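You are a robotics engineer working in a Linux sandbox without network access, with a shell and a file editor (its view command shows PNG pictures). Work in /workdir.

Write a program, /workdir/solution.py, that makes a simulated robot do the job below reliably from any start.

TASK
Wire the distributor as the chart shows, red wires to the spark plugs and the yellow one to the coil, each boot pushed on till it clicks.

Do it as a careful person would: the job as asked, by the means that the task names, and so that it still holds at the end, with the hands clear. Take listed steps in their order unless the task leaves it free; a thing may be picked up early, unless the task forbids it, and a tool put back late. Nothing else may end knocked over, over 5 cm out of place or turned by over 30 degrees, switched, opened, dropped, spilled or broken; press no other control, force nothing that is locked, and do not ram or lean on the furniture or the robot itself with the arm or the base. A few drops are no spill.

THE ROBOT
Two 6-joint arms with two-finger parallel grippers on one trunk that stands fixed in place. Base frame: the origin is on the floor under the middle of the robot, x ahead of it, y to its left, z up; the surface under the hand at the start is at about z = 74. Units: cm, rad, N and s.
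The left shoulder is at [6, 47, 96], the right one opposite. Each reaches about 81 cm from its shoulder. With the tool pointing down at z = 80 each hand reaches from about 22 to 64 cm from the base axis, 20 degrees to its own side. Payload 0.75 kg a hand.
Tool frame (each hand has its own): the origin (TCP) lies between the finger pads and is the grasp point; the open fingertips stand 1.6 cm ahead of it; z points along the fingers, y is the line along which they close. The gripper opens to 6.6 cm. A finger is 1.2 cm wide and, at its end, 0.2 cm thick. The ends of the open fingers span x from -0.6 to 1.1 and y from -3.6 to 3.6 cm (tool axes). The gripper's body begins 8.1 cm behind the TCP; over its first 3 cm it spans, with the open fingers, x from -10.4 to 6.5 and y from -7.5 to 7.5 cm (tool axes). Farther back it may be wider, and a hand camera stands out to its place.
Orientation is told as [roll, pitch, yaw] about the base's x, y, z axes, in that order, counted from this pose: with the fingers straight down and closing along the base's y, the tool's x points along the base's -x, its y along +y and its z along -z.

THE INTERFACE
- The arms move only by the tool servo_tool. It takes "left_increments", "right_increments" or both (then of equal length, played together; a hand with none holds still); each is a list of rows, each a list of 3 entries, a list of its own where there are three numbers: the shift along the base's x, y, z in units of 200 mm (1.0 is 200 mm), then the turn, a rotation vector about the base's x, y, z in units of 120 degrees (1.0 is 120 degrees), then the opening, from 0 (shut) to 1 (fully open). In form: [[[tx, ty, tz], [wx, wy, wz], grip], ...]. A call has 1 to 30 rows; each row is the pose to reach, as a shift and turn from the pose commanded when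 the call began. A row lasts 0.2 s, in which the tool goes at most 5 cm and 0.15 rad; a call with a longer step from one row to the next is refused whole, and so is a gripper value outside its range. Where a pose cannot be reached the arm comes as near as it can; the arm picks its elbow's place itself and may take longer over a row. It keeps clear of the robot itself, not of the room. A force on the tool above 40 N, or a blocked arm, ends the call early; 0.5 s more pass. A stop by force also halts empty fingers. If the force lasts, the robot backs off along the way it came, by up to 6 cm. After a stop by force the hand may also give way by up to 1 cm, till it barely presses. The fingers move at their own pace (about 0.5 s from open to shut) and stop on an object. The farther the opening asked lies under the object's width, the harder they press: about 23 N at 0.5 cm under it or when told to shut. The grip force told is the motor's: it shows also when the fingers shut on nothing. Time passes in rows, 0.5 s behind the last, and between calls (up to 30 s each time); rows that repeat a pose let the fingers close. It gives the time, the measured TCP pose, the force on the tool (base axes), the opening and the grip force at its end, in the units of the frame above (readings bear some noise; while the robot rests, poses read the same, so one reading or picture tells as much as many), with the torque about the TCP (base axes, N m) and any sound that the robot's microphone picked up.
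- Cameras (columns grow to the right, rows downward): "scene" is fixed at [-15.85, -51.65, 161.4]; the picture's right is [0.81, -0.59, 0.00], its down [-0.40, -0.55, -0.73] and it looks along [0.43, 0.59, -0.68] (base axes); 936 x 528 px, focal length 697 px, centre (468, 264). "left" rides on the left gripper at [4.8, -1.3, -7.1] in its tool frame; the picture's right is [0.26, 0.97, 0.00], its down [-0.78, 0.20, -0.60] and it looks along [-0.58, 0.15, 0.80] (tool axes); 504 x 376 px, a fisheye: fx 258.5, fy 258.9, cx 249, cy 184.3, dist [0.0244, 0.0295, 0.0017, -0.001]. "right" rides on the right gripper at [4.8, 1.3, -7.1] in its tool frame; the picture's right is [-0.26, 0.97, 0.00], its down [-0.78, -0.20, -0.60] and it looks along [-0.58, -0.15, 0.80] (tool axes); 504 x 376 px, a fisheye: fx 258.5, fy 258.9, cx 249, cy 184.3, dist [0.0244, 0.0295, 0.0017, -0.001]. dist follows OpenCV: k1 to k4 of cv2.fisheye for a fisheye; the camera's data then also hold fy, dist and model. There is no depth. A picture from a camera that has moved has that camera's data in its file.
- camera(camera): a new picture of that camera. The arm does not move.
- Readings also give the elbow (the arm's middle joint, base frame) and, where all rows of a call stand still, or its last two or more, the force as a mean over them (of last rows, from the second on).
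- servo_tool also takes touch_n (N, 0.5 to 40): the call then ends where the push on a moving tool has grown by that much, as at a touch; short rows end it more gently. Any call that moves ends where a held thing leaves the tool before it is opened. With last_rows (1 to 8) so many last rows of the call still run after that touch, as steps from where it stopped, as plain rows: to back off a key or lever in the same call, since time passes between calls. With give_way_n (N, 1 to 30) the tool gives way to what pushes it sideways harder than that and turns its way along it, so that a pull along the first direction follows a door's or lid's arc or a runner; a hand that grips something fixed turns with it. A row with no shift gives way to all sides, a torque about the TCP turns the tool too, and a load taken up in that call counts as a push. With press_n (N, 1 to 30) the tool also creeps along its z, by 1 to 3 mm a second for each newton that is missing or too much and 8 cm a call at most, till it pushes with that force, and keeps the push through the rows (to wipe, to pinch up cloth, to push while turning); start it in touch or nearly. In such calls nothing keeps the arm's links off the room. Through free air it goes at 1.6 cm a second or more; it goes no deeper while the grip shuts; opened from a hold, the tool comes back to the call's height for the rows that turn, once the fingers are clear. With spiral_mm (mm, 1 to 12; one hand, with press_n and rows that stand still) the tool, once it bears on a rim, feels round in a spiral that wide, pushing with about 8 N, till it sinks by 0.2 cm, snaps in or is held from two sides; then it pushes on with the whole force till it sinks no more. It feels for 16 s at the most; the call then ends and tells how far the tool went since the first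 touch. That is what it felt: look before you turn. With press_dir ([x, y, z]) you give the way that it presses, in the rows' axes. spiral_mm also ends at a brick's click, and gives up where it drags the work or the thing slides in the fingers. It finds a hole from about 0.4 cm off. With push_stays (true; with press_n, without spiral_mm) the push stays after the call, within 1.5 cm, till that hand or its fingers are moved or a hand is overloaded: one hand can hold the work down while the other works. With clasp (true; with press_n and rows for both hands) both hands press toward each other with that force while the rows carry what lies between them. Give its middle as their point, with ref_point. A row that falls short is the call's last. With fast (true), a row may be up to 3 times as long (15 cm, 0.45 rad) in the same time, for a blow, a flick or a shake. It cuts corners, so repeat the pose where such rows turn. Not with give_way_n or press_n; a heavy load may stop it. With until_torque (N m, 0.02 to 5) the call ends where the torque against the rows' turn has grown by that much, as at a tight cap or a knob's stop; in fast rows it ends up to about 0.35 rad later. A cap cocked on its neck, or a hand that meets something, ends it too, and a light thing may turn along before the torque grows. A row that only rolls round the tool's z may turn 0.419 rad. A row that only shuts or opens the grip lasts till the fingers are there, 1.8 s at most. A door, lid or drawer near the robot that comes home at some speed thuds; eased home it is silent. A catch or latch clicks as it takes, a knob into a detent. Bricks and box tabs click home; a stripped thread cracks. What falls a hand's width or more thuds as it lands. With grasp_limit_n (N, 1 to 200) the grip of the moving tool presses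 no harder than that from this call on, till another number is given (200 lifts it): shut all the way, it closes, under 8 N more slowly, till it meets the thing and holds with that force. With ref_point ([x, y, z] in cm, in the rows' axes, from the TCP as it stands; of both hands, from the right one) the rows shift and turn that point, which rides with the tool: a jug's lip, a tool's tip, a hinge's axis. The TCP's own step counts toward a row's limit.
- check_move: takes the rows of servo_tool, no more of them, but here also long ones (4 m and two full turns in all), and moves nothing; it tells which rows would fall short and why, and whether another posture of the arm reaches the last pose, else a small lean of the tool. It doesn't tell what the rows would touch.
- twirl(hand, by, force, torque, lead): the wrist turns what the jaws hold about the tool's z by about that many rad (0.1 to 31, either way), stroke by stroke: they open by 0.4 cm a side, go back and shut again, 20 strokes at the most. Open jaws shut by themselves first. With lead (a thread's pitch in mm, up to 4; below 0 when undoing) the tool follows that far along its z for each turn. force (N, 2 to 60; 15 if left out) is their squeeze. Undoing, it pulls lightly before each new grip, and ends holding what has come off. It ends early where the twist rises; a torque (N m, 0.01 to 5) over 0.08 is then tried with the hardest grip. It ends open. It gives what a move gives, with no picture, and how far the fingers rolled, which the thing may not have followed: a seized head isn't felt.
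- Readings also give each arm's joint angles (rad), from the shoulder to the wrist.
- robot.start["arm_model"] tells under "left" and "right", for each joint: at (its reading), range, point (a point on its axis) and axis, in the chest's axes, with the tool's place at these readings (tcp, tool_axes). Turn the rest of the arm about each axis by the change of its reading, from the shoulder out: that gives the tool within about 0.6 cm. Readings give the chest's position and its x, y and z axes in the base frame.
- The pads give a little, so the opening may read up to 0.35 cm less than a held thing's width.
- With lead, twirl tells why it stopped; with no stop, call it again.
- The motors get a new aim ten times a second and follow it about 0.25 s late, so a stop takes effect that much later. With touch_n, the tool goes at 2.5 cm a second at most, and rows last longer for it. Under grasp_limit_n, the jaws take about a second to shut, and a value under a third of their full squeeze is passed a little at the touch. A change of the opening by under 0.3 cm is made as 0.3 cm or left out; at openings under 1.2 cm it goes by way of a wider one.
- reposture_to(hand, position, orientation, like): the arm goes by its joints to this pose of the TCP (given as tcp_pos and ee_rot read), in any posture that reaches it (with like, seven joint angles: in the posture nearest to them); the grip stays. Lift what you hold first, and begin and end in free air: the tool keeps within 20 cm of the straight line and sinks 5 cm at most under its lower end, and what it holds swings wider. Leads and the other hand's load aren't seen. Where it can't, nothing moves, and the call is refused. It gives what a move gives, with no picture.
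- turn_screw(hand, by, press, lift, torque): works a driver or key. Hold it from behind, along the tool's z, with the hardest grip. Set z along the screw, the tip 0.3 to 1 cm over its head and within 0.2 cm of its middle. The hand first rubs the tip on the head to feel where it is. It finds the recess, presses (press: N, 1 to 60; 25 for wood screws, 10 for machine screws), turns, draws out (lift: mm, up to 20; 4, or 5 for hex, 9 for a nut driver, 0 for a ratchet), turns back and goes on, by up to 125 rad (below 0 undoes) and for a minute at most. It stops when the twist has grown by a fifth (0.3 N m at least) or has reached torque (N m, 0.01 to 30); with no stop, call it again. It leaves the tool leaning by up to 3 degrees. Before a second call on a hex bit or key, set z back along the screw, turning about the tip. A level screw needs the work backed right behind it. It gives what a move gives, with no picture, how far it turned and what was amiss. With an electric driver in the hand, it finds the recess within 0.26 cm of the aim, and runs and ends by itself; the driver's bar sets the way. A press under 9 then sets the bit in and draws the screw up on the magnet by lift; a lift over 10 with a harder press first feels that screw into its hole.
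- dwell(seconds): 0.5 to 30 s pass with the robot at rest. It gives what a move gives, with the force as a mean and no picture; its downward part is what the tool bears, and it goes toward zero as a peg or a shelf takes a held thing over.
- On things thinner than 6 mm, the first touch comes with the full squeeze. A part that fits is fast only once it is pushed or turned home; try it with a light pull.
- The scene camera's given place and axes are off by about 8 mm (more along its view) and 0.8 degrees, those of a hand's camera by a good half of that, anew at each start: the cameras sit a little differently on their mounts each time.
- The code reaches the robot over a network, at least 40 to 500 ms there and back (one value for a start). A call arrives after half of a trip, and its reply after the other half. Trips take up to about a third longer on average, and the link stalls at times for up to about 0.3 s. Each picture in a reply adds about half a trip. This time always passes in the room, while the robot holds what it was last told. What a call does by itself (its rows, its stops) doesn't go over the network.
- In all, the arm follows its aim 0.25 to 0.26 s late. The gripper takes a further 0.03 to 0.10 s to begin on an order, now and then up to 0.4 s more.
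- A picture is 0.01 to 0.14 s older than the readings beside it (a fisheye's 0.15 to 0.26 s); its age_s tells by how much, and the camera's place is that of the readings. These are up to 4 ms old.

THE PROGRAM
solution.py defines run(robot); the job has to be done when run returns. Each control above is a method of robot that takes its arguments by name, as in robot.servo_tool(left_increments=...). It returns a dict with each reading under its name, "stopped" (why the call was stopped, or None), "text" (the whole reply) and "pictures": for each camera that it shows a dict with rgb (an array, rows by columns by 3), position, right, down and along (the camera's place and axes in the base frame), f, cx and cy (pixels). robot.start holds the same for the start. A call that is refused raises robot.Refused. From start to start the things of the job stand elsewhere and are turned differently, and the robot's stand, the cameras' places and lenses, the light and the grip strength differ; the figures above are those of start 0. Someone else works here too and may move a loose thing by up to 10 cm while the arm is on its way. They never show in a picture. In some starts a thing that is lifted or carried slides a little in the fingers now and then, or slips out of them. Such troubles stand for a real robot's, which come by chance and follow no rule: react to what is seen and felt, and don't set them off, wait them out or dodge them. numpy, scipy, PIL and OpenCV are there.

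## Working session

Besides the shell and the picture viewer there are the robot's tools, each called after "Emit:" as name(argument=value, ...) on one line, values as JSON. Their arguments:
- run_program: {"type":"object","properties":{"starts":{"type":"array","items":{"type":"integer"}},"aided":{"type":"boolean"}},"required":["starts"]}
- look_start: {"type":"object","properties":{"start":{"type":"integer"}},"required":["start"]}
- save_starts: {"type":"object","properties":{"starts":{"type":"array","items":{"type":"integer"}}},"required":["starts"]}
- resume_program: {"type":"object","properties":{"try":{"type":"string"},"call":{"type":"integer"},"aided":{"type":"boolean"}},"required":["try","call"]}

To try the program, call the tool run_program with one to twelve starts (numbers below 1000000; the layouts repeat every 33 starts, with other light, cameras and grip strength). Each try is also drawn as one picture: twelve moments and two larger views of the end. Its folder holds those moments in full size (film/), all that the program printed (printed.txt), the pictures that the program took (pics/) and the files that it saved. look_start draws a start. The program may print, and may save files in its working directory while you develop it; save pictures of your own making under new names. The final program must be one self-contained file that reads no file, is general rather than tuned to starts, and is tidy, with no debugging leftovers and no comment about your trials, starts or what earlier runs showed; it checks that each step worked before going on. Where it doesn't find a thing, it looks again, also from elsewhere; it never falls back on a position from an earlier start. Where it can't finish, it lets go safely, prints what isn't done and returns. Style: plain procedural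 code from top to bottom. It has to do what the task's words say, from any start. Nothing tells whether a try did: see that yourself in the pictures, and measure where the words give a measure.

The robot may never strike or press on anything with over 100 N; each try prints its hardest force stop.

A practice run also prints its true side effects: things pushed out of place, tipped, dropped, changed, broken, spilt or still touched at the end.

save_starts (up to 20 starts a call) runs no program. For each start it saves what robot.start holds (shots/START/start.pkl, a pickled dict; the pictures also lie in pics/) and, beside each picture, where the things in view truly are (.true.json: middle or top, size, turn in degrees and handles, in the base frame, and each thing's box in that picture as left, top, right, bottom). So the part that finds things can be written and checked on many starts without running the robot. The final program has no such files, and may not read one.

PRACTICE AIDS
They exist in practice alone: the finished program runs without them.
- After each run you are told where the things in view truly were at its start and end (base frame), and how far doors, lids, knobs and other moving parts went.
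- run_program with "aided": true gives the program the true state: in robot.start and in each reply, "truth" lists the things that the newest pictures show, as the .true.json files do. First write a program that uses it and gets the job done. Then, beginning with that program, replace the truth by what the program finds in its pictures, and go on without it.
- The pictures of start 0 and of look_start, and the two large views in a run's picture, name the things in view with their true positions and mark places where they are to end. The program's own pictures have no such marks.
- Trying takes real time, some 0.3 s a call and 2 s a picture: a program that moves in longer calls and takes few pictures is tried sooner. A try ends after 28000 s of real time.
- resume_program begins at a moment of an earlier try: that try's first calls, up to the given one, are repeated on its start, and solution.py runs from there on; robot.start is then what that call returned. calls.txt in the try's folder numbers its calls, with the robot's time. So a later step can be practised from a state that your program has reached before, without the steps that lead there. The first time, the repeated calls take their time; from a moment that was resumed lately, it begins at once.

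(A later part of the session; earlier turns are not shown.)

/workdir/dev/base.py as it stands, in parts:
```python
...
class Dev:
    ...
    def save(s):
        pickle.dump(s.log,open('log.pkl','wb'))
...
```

Emit:
run_program(starts=[1000,1001,1002,1003,1004,1005,1006,1007,1008,1009,1010,1011])

```text
start 1000: the program ran to its end; ended at 916 s after 444 calls; force stops 1, the hardest at 40 N; side effects: none; picture: runs/043_start1000/film.png
truly, at the start (base frame, cm): red plug wire middle [44.4, 34.7, 74.4]; red boot middle [29.4, 33.8, 74.9], turned -95.0 degrees; red plug wire middle [43.9, 43.0, 74.4]; red boot middle [28.9, 42.0, 74.9], turned -95.0 degrees; red boot middle [58.5, 39.2, 74.9], turned -95.0 degrees; red plug wire middle [41.2, 49.9, 74.4]; red boot middle [26.2, 50.9, 74.9], turned -103.0 degrees; red boot middle [55.2, 44.2, 74.9], turned -103.0 degrees; red plug wire middle [45.2, -15.2, 74.4]; red boot middle [30.8, -10.6, 74.9], turned -99.0 degrees; red boot middle [60.3, -15.0, 74.9], turned -99.0 degrees; yellow coil wire middle [41.3, -25.3, 74.4]; yellow boot middle [26.4, -22.9, 74.9], turned -90.0 degrees; yellow boot middle [56.2, -22.9, 74.9], turned -90.0 degrees; wiring chart middle [75.1, 40.3, 87.3], turned -94.0 degrees
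truly, at the end (base frame, cm): red plug wire middle [43.5, 8.6, 94.5]; red boot middle [39.1, 12.7, 86.9], turned 108.0 degrees; red boot middle [47.8, 6.0, 85.6], turned -40.0 degrees; red plug wire middle [39.9, 12.7, 93.5]; red boot middle [33.9, 7.4, 86.9], turned -73.0 degrees; red boot middle [47.7, 14.0, 85.5], turned -21.0 degrees; red plug wire middle [40.8, 17.8, 93.7]; red boot middle [33.9, 12.6, 86.9], turned -87.0 degrees; red boot middle [47.7, 22.0, 85.5], turned 72.0 degrees; red plug wire middle [41.2, 3.8, 93.1]; red boot middle [47.7, -1.9, 85.7], turned 117.0 degrees; red boot middle [39.1, 7.4, 86.9], turned 141.0 degrees; yellow coil wire middle [36.7, 4.2, 96.2]; yellow boot middle [36.6, 10.1, 88.2], turned -77.0 degrees; yellow boot middle [36.0, -2.5, 87.9], turned 113.0 degrees

start 1001: the program ran to its end; ended at 693 s after 346 calls; force stops 0; side effects: none; picture: runs/043_start1001/film.png
truly, at the start (base frame, cm): red plug wire middle [44.8, 36.6, 74.4]; red boot middle [29.7, 35.5, 74.9], turned -95.0 degrees; red boot middle [59.4, 32.9, 74.9], turned -95.0 degrees; red plug wire middle [41.3, 41.9, 74.4]; red boot middle [26.2, 41.2, 74.9], turned -96.0 degrees; red boot middle [55.9, 37.9, 74.9], turned -96.0 degrees; red plug wire middle [41.5, 49.7, 74.4]; red boot middle [26.8, 46.4, 74.9], turned -86.0 degrees; red boot middle [56.5, 48.2, 74.9], turned -87.0 degrees; red plug wire middle [50.9, -14.3, 74.5]; red boot middle [36.3, -11.3, 74.9], turned -93.0 degrees; red boot middle [66.0, -12.7, 74.9], turned -93.0 degrees; yellow coil wire middle [42.8, -22.8, 74.4]; yellow boot middle [27.9, -25.0, 74.9], turned -72.0 degrees; yellow boot middle [56.3, -16.0, 74.9], turned -72.0 degrees
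truly, at the end (base frame, cm): red plug wire middle [42.9, 8.2, 94.5]; red boot middle [39.1, 12.7, 86.9], turned 106.0 degrees; red boot middle [47.7, 5.9, 85.6], turned -62.0 degrees; red plug wire middle [39.8, 12.6, 93.5]; red boot middle [33.9, 7.4, 86.9], turned -77.0 degrees; red boot middle [47.7, 14.0, 85.5], turned -13.0 degrees; red plug wire middle [39.6, 19.3, 93.3]; red boot middle [33.9, 12.6, 86.9], turned -84.0 degrees; red boot middle [47.7, 22.1, 85.5], turned -12.0 degrees; red plug wire middle [43.7, 1.4, 94.2]; red boot middle [39.1, 7.5, 86.9], turned -76.0 degrees; red boot middle [47.7, -2.2, 85.6], turned 103.0 degrees; yellow coil wire middle [36.9, 4.6, 96.1]; yellow boot middle [36.4, 10.1, 88.2], turned -52.0 degrees; yellow boot middle [36.0, -2.5, 87.9], turned 125.0 degrees

start 1002: the program ran to its end; ended at 771 s after 334 calls; force stops 0; side effects: none; picture: runs/043_start1002/film.png
truly, at the start (base frame, cm): red plug wire middle [42.0, 29.6, 74.4]; red boot middle [26.9, 28.4, 74.9], turned -95.0 degrees; red boot middle [56.6, 26.1, 74.9], turned -95.0 degrees; red plug wire middle [42.4, 37.1, 74.4]; red boot middle [27.4, 35.1, 74.9], turned -92.0 degrees; red boot middle [57.2, 34.2, 74.9], turned -92.0 degrees; red plug wire middle [40.9, 46.9, 74.4]; red boot middle [26.4, 42.6, 74.9], turned -83.0 degrees; red boot middle [56.0, 46.5, 74.9], turned -83.0 degrees; red plug wire middle [54.6, -22.0, 74.4]; red boot middle [40.0, -18.5, 74.9], turned -95.0 degrees; red boot middle [69.5, -20.1, 74.9], turned -91.0 degrees; yellow coil wire middle [48.5, -32.0, 74.8]; yellow boot middle [33.4, -33.1, 74.9], turned 85.0 degrees; yellow boot middle [63.2, -35.8, 74.9], turned 85.0 degrees
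truly, at the end (base frame, cm): red plug wire middle [43.6, 4.0, 94.5]; red boot middle [39.0, 7.7, 86.9], turned 114.0 degrees; red boot middle [47.7, 1.0, 85.5], turned -72.0 degrees; red plug wire middle [40.1, 7.4, 93.7]; red boot middle [34.0, 2.4, 87.0], turned -71.0 degrees; red boot middle [47.8, 8.8, 85.6], turned -29.0 degrees; red plug wire middle [39.9, 13.8, 93.4]; red boot middle [33.9, 7.6, 86.9], turned -76.0 degrees; red boot middle [47.7, 16.9, 85.6], turned -17.0 degrees; red plug wire middle [42.9, -3.1, 94.2]; red boot middle [39.1, 2.5, 86.9], turned -76.0 degrees; red boot middle [47.7, -7.0, 85.5], turned 134.0 degrees; yellow coil wire middle [34.5, -1.1, 95.9]; yellow boot middle [36.1, -7.6, 87.9], turned 105.0 degrees; yellow boot middle [36.6, 5.1, 88.1], turned -113.0 degrees

start 1003: the program ran to its end; ended at 646 s after 326 calls; force stops 0; side effects: none; picture: runs/043_start1003/film.png
truly, at the start (base frame, cm): red plug wire middle [48.6, 22.3, 74.4]; red boot middle [33.6, 22.0, 74.9], turned -98.0 degrees; red boot middle [63.1, 17.8, 74.9], turned -98.0 degrees; red plug wire middle [40.2, 30.4, 74.4]; red boot middle [25.5, 27.4, 74.9], turned -88.0 degrees; red boot middle [55.2, 28.6, 74.9], turned -88.0 degrees; red plug wire middle [48.5, 35.1, 74.4]; red boot middle [33.4, 35.9, 74.9], turned -102.0 degrees; red boot middle [62.5, 29.7, 74.9], turned -102.0 degrees; red plug wire middle [47.8, -22.8, 74.4]; red boot middle [32.4, -21.2, 74.9], turned -82.0 degrees; red boot middle [63.2, -22.0, 74.9], turned -102.0 degrees; yellow coil wire middle [56.4, -29.6, 74.4]; yellow boot middle [41.8, -33.4, 74.9], turned -66.0 degrees; yellow boot middle [69.1, -21.3, 74.9], turned -66.0 degrees
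truly, at the end (base frame, cm): red plug wire middle [40.0, 2.0, 93.6]; red boot middle [33.9, -2.6, 86.9], turned -64.0 degrees; red boot middle [47.7, 4.0, 85.5], turned 52.0 degrees; red plug wire middle [42.1, -2.5, 94.0]; red boot middle [47.7, -4.0, 85.5], turned 0.0 degrees; red boot middle [39.1, 2.6, 86.9], turned 64.0 degrees; red plug wire middle [39.7, 9.2, 93.3]; red boot middle [33.9, 2.6, 86.9], turned -75.0 degrees; red boot middle [47.7, 12.0, 85.5], turned -15.0 degrees; red plug wire middle [42.7, -8.2, 94.2]; red boot middle [39.1, -2.5, 86.9], turned -72.0 degrees; red boot middle [47.7, -12.0, 85.5], turned 146.0 degrees; yellow coil wire middle [35.7, -6.4, 96.2]; yellow boot middle [36.5, 0.0, 88.1], turned -108.0 degrees; yellow boot middle [36.0, -12.5, 87.9], turned 96.0 degrees

start 1004: the program ran to its end; ended at 723 s after 325 calls; force stops 0; side effects: none; picture: runs/043_start1004/film.png
truly, at the start (base frame, cm): red plug wire middle [39.8, 39.9, 74.4]; red boot middle [25.5, 35.2, 74.9], turned -81.0 degrees; red boot middle [54.9, 39.8, 74.9], turned -81.0 degrees; red plug wire middle [41.9, 47.5, 74.4]; red boot middle [26.9, 45.4, 74.9], turned -91.0 degrees; red boot middle [56.7, 44.9, 74.9], turned -91.0 degrees; red plug wire middle [41.5, 55.7, 74.4]; red boot middle [26.4, 55.8, 74.9], turned -99.0 degrees; red boot middle [55.8, 50.9, 74.9], turned -99.0 degrees; red plug wire middle [40.7, -12.5, 74.4]; red boot middle [25.7, -10.5, 74.9], turned -88.0 degrees; red boot middle [55.5, -9.6, 74.9], turned -88.0 degrees; yellow coil wire middle [46.2, -20.1, 74.4]; yellow boot middle [31.3, -22.0, 74.9], turned -74.0 degrees; yellow boot middle [59.8, -13.5, 74.9], turned -73.0 degrees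; wiring chart middle [73.4, 45.8, 87.3], turned -92.0 degrees
truly, at the end (base frame, cm): red plug wire middle [43.4, 14.2, 94.6]; red boot middle [47.7, 11.0, 85.5], turned -38.0 degrees; red boot middle [39.1, 17.6, 86.9], turned 129.0 degrees; red plug wire middle [40.2, 16.8, 93.7]; red boot middle [33.9, 12.4, 86.9], turned -65.0 degrees; red boot middle [47.7, 19.0, 85.5], turned 81.0 degrees; red plug wire middle [40.1, 23.5, 93.6]; red boot middle [33.9, 17.6, 86.9], turned -82.0 degrees; red boot middle [47.7, 27.0, 85.5], turned 39.0 degrees; red plug wire middle [44.0, 9.0, 94.2]; red boot middle [39.1, 12.4, 86.9], turned -8.0 degrees; red boot middle [47.8, 2.9, 85.5], turned 166.0 degrees; yellow coil wire middle [36.3, 9.2, 96.2]; yellow boot middle [36.4, 15.1, 88.1], turned -72.0 degrees; yellow boot middle [36.0, 2.5, 87.9], turned 118.0 degrees; booster middle [35.5, -77.5, 75.8], turned -20.0 degrees

start 1005: the program ran to its end; ended at 793 s after 345 calls; force stops 0; side effects: none; picture: runs/043_start1005/film.png
truly, at the start (base frame, cm): red plug wire middle [49.0, 26.7, 74.4]; red boot middle [34.0, 25.1, 74.9], turned -93.0 degrees; red boot middle [63.7, 23.5, 74.9], turned -93.0 degrees; red plug wire middle [47.1, 31.3, 74.4]; red boot middle [32.1, 30.2, 74.9], turned -95.0 degrees; red boot middle [61.7, 27.6, 74.9], turned -95.0 degrees; red plug wire middle [47.5, 41.9, 74.4]; red boot middle [32.7, 39.3, 74.9], turned -89.0 degrees; red boot middle [62.5, 39.7, 74.9], turned -89.0 degrees; red plug wire middle [56.8, -21.4, 74.4]; red boot middle [41.9, -23.9, 74.9], turned -71.0 degrees; red boot middle [70.1, -14.3, 74.9], turned -71.0 degrees; yellow coil wire middle [55.9, -29.3, 74.4];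 yellow boot middle [40.9, -30.8, 74.9], turned -75.0 degrees; yellow boot middle [69.7, -23.0, 74.9], turned -75.0 degrees
truly, at the end (base frame, cm): red plug wire middle [44.9, 2.6, 93.5]; red boot middle [38.9, -2.6, 86.9], turned -67.0 degrees; red boot middle [52.7, 4.0, 85.5], turned -17.0 degrees; red plug wire middle [46.7, -2.6, 94.0]; red boot middle [52.7, -4.0, 85.5], turned 38.0 degrees; red boot middle [44.1, 2.6, 87.0], turned 24.0 degrees; red plug wire middle [44.6, 9.2, 93.3]; red boot middle [38.9, 2.6, 86.9], turned -68.0 degrees; red boot middle [52.7, 12.0, 85.5], turned -21.0 degrees; red plug wire middle [48.3, -7.9, 94.4]; red boot middle [44.1, -2.6, 86.9], turned -69.0 degrees; red boot middle [52.7, -12.0, 85.5], turned 126.0 degrees; yellow coil wire middle [40.5, -6.4, 96.1]; yellow boot middle [41.5, 0.0, 88.1], turned -113.0 degrees; yellow boot middle [41.0, -12.5, 87.9], turned 93.0 degrees

start 1006: the program ran to its end; ended at 699 s after 327 calls; force stops 0; side effects: none; picture: runs/043_start1006/film.png
truly, at the start (base frame, cm): red plug wire middle [48.2, 30.6, 74.4]; red boot middle [33.6, 26.9, 74.9], turned -85.0 degrees; red boot middle [63.3, 29.5, 74.9], turned -85.0 degrees; red plug wire middle [44.7, 35.2, 74.4]; red boot middle [29.9, 31.9, 74.9], turned -86.0 degrees; red boot middle [59.7, 33.7, 74.9], turned -86.0 degrees; red plug wire middle [48.9, 44.5, 74.4]; red boot middle [34.3, 40.7, 74.9], turned -84.0 degrees; red boot middle [64.0, 43.6, 74.9], turned -85.0 degrees; red plug wire middle [53.8, -22.3, 74.4]; red boot middle [38.8, -20.4, 74.9], turned -88.0 degrees; red boot middle [68.6, -19.2, 74.9], turned -88.0 degrees; yellow coil wire middle [55.1, -28.1, 74.4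]; yellow boot middle [40.0, -27.9, 74.9], turned -82.0 degrees; yellow boot middle [69.5, -23.6, 74.9], turned -82.0 degrees
truly, at the end (base frame, cm): red plug wire middle [44.7, 7.8, 93.4]; red boot middle [38.9, 2.4, 86.9], turned -76.0 degrees; red boot middle [52.7, 9.0, 85.5], turned -12.0 degrees; red plug wire middle [46.8, 2.6, 94.0]; red boot middle [52.7, 1.0, 85.5], turned 0.0 degrees; red boot middle [44.1, 7.7, 86.9], turned 36.0 degrees; red plug wire middle [44.7, 14.6, 93.2]; red boot middle [39.0, 7.7, 87.0], turned -59.0 degrees; red boot middle [52.7, 17.0, 85.5], turned -40.0 degrees; red plug wire middle [48.3, -2.7, 94.4]; red boot middle [44.1, 2.5, 86.9], turned -69.0 degrees; red boot middle [52.7, -7.0, 85.5], turned 131.0 degrees; yellow coil wire middle [41.0, -1.6, 96.2]; yellow boot middle [41.5, 5.1, 88.1], turned -95.0 degrees; yellow boot middle [41.0, -7.5, 87.9], turned 97.0 degrees

start 1007: the program ran to its end; ended at 762 s after 334 calls; force stops 0; side effects: none; picture: runs/043_start1007/film.png
truly, at the start (base frame, cm): red plug wire middle [39.6, 37.2, 74.4]; red boot middle [24.8, 34.6, 74.9], turned -89.0 degrees; red boot middle [54.6, 35.1, 74.9], turned -89.0 degrees; red plug wire middle [47.3, 41.8, 74.4]; red boot middle [32.4, 39.8, 74.9], turned -92.0 degrees; red boot middle [62.2, 38.9, 74.9], turned -92.0 degrees; red plug wire middle [46.1, 52.3, 74.4]; red boot middle [31.1, 54.3, 74.9], turned -107.0 degrees; red boot middle [59.7, 45.7, 74.9], turned -107.0 degrees; red plug wire middle [48.2, -16.7, 75.0]; red boot middle [33.3, -15.7, 74.9], turned -86.0 degrees; red boot middle [63.0, -13.5, 74.9], turned -87.0 degrees; yellow coil wire middle [41.2, -17.7, 75.2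]; yellow boot middle [26.6, -14.5, 75.0], turned -94.0 degrees; yellow boot middle [56.4, -16.6, 74.9], turned -94.0 degrees
truly, at the end (base frame, cm): red plug wire middle [42.5, 7.9, 94.4]; red boot middle [39.1, 12.7, 86.9], turned 101.0 degrees; red boot middle [47.7, 5.9, 85.6], turned -49.0 degrees; red plug wire middle [41.5, 11.2, 93.8]; red boot middle [33.9, 7.4, 86.9], turned -76.0 degrees; red boot middle [47.7, 14.1, 85.5], turned 105.0 degrees; red plug wire middle [40.5, 18.2, 93.7]; red boot middle [33.9, 12.6, 86.9], turned -143.0 degrees; red boot middle [47.7, 22.0, 85.5], turned -5.0 degrees; red plug wire middle [43.4, 1.5, 93.9]; red boot middle [39.1, 7.4, 86.9], turned -25.0 degrees; red boot middle [47.8, -2.0, 85.5], turned 169.0 degrees; yellow coil wire middle [37.2, 3.6, 96.1]; yellow boot middle [36.5, 10.0, 88.1], turned -32.0 degrees; yellow boot middle [36.0, -2.5, 87.9], turned 100.0 degrees

start 1008: the program ran to its end; ended at 766 s after 368 calls; force stops 0; side effects: none; picture: runs/043_start1008/film.png
truly, at the start (base frame, cm): red plug wire middle [34.5, 36.0, 74.4]; red boot middle [19.7, 33.7, 74.9], turned -90.0 degrees; red boot middle [49.5, 33.6, 74.9], turned -90.0 degrees; red plug wire middle [39.2, 39.8, 74.4]; red boot middle [24.3, 37.4, 74.9], turned -90.0 degrees; red boot middle [54.1, 37.4, 74.9], turned -90.0 degrees; red plug wire middle [40.1, 49.1, 74.4]; red boot middle [25.0, 49.3, 74.9], turned -100.0 degrees; red boot middle [54.3, 44.2, 74.9], turned -100.0 degrees; red plug wire middle [48.2, -10.1, 74.4]; red boot middle [33.3, -12.9, 74.9], turned -70.0 degrees; red boot middle [61.3, -2.7, 74.9], turned -70.0 degrees; yellow coil wire middle [35.5, -22.0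, 74.4]; yellow boot middle [20.8, -18.3, 74.9], turned -95.0 degrees; yellow boot middle [50.5, -20.8, 74.9], turned -95.0 degrees
truly, at the end (base frame, cm): red plug wire middle [35.9, 17.7, 93.7]; red boot middle [28.9, 12.6, 86.9], turned -89.0 degrees; red boot middle [42.7, 22.0, 85.5], turned 75.0 degrees; red plug wire middle [38.4, 9.3, 94.6]; red boot middle [42.8, 6.0, 85.5], turned -47.0 degrees; red boot middle [34.1, 12.7, 86.9], turned 121.0 degrees; red plug wire middle [35.0, 12.2, 93.7]; red boot middle [28.9, 7.4, 86.9], turned -86.0 degrees; red boot middle [42.7, 14.0, 85.5], turned 22.0 degrees; red plug wire middle [38.3, 2.1, 94.3]; red boot middle [34.1, 7.4, 86.9], turned -89.0 degrees; red boot middle [42.7, -2.0, 85.5], turned 106.0 degrees; yellow coil wire middle [33.2, 4.8, 95.7]; yellow boot middle [31.5, 10.0, 88.1], turned -16.0 degrees; yellow boot middle [31.0, -2.5, 87.9], turned 113.0 degrees

start 1009: the program ran to its end; ended at 677 s after 325 calls; force stops 0; side effects: none; picture: runs/043_start1009/film.png
truly, at the start (base frame, cm): red plug wire middle [41.9, 35.6, 74.4]; red boot middle [26.8, 35.2, 74.9], turned -98.0 degrees; red boot middle [56.4, 31.2, 74.9], turned -98.0 degrees; red plug wire middle [43.4, 42.4, 74.4]; red boot middle [28.4, 41.5, 74.9], turned -96.0 degrees; red boot middle [58.0, 38.5, 74.9], turned -96.0 degrees; red plug wire middle [43.2, 51.4, 74.4]; red boot middle [28.2, 50.7, 74.9], turned -97.0 degrees; red boot middle [57.8, 47.3, 74.9], turned -97.0 degrees; red plug wire middle [55.7, -16.4, 74.4]; red boot middle [40.7, -14.8, 74.9], turned -86.0 degrees; red boot middle [70.4, -12.9, 74.9], turned -86.0 degrees; yellow coil wire middle [46.4, -23.4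, 74.4]; yellow boot middle [31.5, -21.2, 74.9], turned -89.0 degrees; yellow boot middle [61.3, -20.7, 74.9], turned -89.0 degrees
truly, at the end (base frame, cm): red plug wire middle [43.5, 8.8, 94.5]; red boot middle [39.1, 12.6, 86.9], turned 109.0 degrees; red boot middle [47.7, 6.0, 85.5], turned -80.0 degrees; red plug wire middle [39.9, 12.6, 93.5]; red boot middle [33.9, 7.4, 86.9], turned -76.0 degrees; red boot middle [47.7, 14.0, 85.5], turned -12.0 degrees; red plug wire middle [39.7, 19.2, 93.3]; red boot middle [33.9, 12.6, 86.9], turned -86.0 degrees; red boot middle [47.7, 22.1, 85.5], turned -6.0 degrees; red plug wire middle [42.9, 1.8, 94.2]; red boot middle [39.1, 7.4, 86.9], turned -61.0 degrees; red boot middle [47.7, -2.0, 85.5], turned 151.0 degrees; yellow coil wire middle [36.8, 4.5, 96.1]; yellow boot middle [36.3, 10.1, 88.2], turned -54.0 degrees; yellow boot middle [36.0, -2.6, 87.9], turned 117.0 degrees

start 1010: the program ran to its end; ended at 695 s after 321 calls; force stops 0; side effects: none; picture: runs/043_start1010/film.png
truly, at the start (base frame, cm): red plug wire middle [40.1, 35.3, 74.4]; red boot middle [25.7, 30.9, 74.9], turned -82.0 degrees; red boot middle [55.2, 34.9, 74.9], turned -82.0 degrees; red plug wire middle [41.7, 43.3, 74.4]; red boot middle [26.9, 40.5, 74.9], turned -89.0 degrees; red boot middle [56.7, 41.2, 74.9], turned -89.0 degrees; red plug wire middle [44.4, 51.0, 74.4]; red boot middle [29.4, 51.3, 74.9], turned -100.0 degrees; red boot middle [58.7, 46.0, 74.9], turned -100.0 degrees; red plug wire middle [47.4, -15.6, 74.4]; red boot middle [32.6, -12.9, 74.9], turned -91.0 degrees; red boot middle [62.4, -13.5, 74.9], turned -91.0 degrees; yellow coil wire middle [42.9,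 -21.0, 74.4]; yellow boot middle [28.4, -16.7, 74.9], turned -97.0 degrees; yellow boot middle [57.9, -20.5, 74.9], turned -97.0 degrees
truly, at the end (base frame, cm): red plug wire middle [42.1, 7.4, 94.2]; red boot middle [39.1, 12.7, 86.9], turned 96.0 degrees; red boot middle [47.7, 5.8, 85.6], turned -37.0 degrees; red plug wire middle [39.8, 12.8, 93.5]; red boot middle [33.9, 7.4, 86.9], turned -72.0 degrees; red boot middle [47.7, 14.0, 85.5], turned -14.0 degrees; red plug wire middle [39.8, 19.1, 93.3]; red boot middle [33.9, 12.6, 86.9], turned -85.0 degrees; red boot middle [47.7, 22.0, 85.5], turned -14.0 degrees; red plug wire middle [43.7, 2.6, 94.4]; red boot middle [39.1, 7.5, 87.0], turned -48.0 degrees; red boot middle [47.7, -2.1, 85.5], turned 137.0 degrees; yellow coil wire middle [37.2, 4.6, 96.1]; yellow boot middle [36.4, 10.1, 88.1], turned -47.0 degrees; yellow boot middle [36.0, -2.5, 87.9], turned 124.0 degrees

start 1011: the program ran to its end; ended at 826 s after 429 calls; force stops 0; side effects: none; picture: runs/043_start1011/film.png
truly, at the start (base frame, cm): red plug wire middle [39.8, 25.4, 74.4]; red boot middle [25.3, 21.2, 74.9], turned -83.0 degrees; red boot middle [54.9, 24.9, 74.9], turned -83.0 degrees; red plug wire middle [50.1, 28.8, 75.1]; red boot middle [35.3, 32.0, 74.9], turned -111.0 degrees; red boot middle [63.1, 21.3, 74.9], turned -111.0 degrees; red plug wire middle [46.9, 42.6, 74.4]; red boot middle [32.9, 37.0, 74.9], turned -77.0 degrees; red boot middle [62.0, 43.6, 74.9], turned -77.0 degrees; red plug wire middle [46.9, -25.1, 74.4]; red boot middle [32.0, -22.3, 74.9], turned -91.0 degrees; red boot middle [61.8, -23.0, 74.9], turned -91.0 degrees; yellow coil wire middle [43.4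, -34.0, 74.4]; yellow boot middle [28.3, -33.4, 74.9], turned -83.0 degrees; yellow boot middle [57.9, -29.8, 74.9], turned -83.0 degrees
truly, at the end (base frame, cm): red plug wire middle [39.9, 2.6, 93.5]; red boot middle [33.9, -2.6, 86.9], turned -76.0 degrees; red boot middle [47.7, 4.0, 85.5], turned -15.0 degrees; red plug wire middle [43.9, -0.7, 94.5]; red boot middle [39.1, 2.6, 86.9], turned 113.0 degrees; red boot middle [47.7, -4.0, 85.5], turned -46.0 degrees; red plug wire middle [39.6, 9.2, 93.3]; red boot middle [33.9, 2.6, 86.9], turned -77.0 degrees; red boot middle [47.7, 12.1, 85.5], turned -13.0 degrees; red plug wire middle [43.1, -8.1, 94.3]; red boot middle [39.1, -2.5, 86.9], turned -73.0 degrees; red boot middle [47.7, -12.0, 85.5], turned 129.0 degrees; yellow coil wire middle [38.2, -6.6, 95.7]; yellow boot middle [36.0, -12.5, 87.9], turned 61.0 degrees; yellow boot middle [36.5, 0.0, 88.1], turned -50.0 degrees
```

View /workdir/runs/043_start1000/film.png

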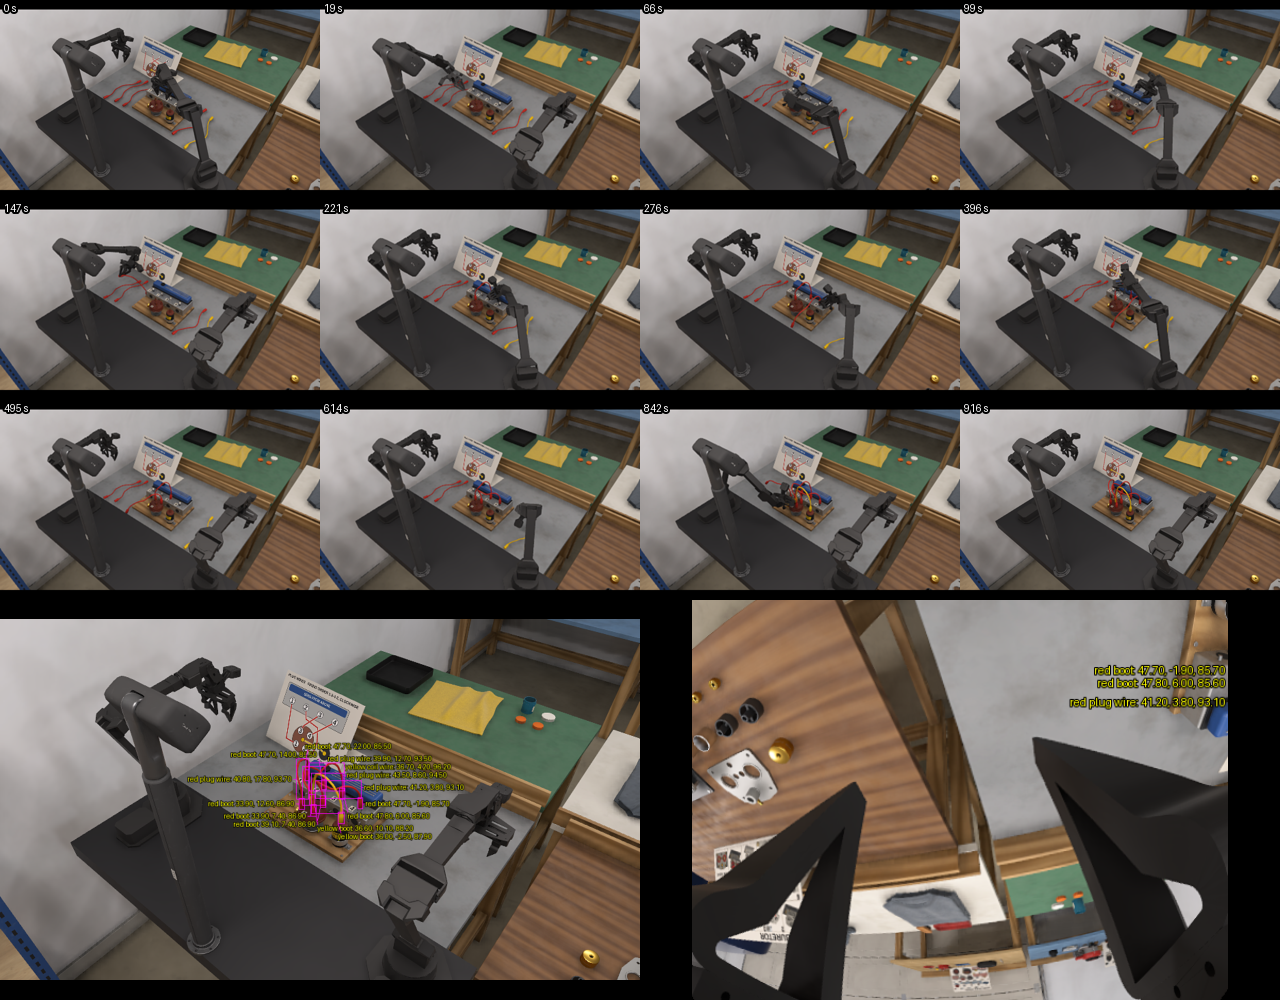

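```bash
cd /workdir && ls runs/043_start1000 runs/043_start1000/film | head -40; ls runs/043_start1000/pics | wc -l; ls runs/043_start1000/pics | tail -8; cat runs/043_start1000/printed.txt; grep -v "servo_tool$\|camera$\|dwell$" runs/043_start1000/calls.txt | head
```

```text
runs/043_start1000:
calls.txt
film
film.png
pics
printed.txt
solution.py

runs/043_start1000/film:
00_0s.png
01_19s.png
02_66s.png
03_99s.png
04_147s.png
05_221s.png
06_276s.png
07_396s.png
08_495s.png
09_614s.png
10_842s.png
11_916s.png
284
476_left.json
476_left.png
484_left.json
484_left.png
488_left.json
488_left.png
491_right.json
491_right.png
```

```bash
cd /workdir && cmp solution.py final_v11.py && echo same && wc -l solution.py && ls runs/043_start1000 runs/043_start1000/pics | head -80 && cat runs/043_start1000/printed.txt | head -30
```

```text
same
1768 solution.py
runs/043_start1000:
calls.txt
film
film.png
pics
printed.txt
solution.py

runs/043_start1000/pics:
000_left.json
000_left.png
000_right.json
000_right.png
000_scene.json
000_scene.png
004_scene.json
004_scene.png
007_left.json
007_left.png
011_left.json
011_left.png
017_left.json
017_left.png
021_left.json
021_left.png
025_left.json
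025_left.png
031_right.json
031_right.png
035_right.json
035_right.png
041_right.json
041_right.png
045_right.json
045_right.png
049_right.json
049_right.png
054_left.json
054_left.png
057_left.json
057_left.png
060_left.json
060_left.png
062_left.json
062_left.png
069_left.json
069_left.png
071_left.json
071_left.png
073_left.json
073_left.png
081_left.json
081_left.png
088_right.json
088_right.png
091_right.json
091_right.png
094_right.json
094_right.png
096_right.json
096_right.png
098_right.json
098_right.png
102_right.json
102_right.png
104_right.json
104_right.png
106_right.json
106_right.png
114_right.json
114_right.png
119_right.json
119_right.png
121_right.json
121_right.png
123_right.json
123_right.png
127_right.json
127_right.png
129_right.json
```

```bash
cd /workdir && sed -n 1,60p runs/043_start1000/calls.txt | cut -c1-200; grep -n -i "force\|stop" runs/043_start1000/calls.txt | cut -c1-240 | head -30
```

```text
1 2.0 s servo_tool
2 6.8 s servo_tool
3 6.8 s camera
4 12.3 s servo_tool
5 12.4 s camera
6 19.2 s servo_tool
7 21.8 s servo_tool
8 21.8 s camera
9 28.6 s servo_tool
10 35.2 s servo_tool
11 37.2 s servo_tool
12 37.2 s camera
13 44.0 s servo_tool
14 45.2 s servo_tool
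15 45.2 s camera
16 52.0 s servo_tool
17 53.2 s servo_tool
18 53.2 s camera
19 60.1 s servo_tool
20 60.9 s servo_tool
21 66.4 s servo_tool
22 66.5 s camera
23 73.4 s servo_tool
24 76.1 s servo_tool
25 76.2 s camera
26 83.0 s servo_tool
27 89.6 s servo_tool
28 92.0 s servo_tool
29 92.0 s camera
30 99.0 s servo_tool
31 99.9 s servo_tool
32 100.0 s camera
33 106.7 s servo_tool
34 107.9 s servo_tool
35 108.0 s camera
36 120.6 s servo_tool
37 121.3 s servo_tool
38 126.1 s servo_tool
39 126.2 s camera
40 134.1 s servo_tool
41 134.2 s camera
42 136.2 s servo_tool
43 138.6 s servo_tool
44 138.6 s camera
45 140.7 s servo_tool
46 140.7 s camera
47 147.4 s servo_tool
48 152.2 s servo_tool
49 154.3 s dwell
50 159.1 s servo_tool
51 159.2 s camera
52 161.1 s servo_tool
53 161.1 s camera
54 162.8 s servo_tool
55 162.9 s camera
56 164.6 s servo_tool
57 165.3 s servo_tool
58 166.1 s servo_tool
59 166.8 s servo_tool
60 167.6 s servo_tool
```

```bash
cd /workdir && ls runs/043_start1000/pics | tail -12; ls runs/043_start1000/film; python - <<'E'
from PIL import Image
import glob
a=Image.open('runs/043_start1000/pics/488_left.png').convert('RGB')
b=Image.open('runs/043_start1000/pics/491_right.png').convert('RGB')
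im=Image.new('RGB',(a.width*2*2,a.height*2))
im.paste(a.resize((a.width*2,a.height*2),Image.LANCZOS),(0,0))
im.paste(b.resize((a.width*2,a.height*2),Image.LANCZOS),(a.width*2,0))
im.save('tmp_end1000.png')
E
```

```text
471_left.json
471_left.png
473_left.json
473_left.png
476_left.json
476_left.png
484_left.json
484_left.png
488_left.json
488_left.png
491_right.json
491_right.png
00_0s.png
01_19s.png
02_66s.png
03_99s.png
04_147s.png
05_221s.png
06_276s.png
07_396s.png
08_495s.png
09_614s.png
10_842s.png
11_916s.png
```

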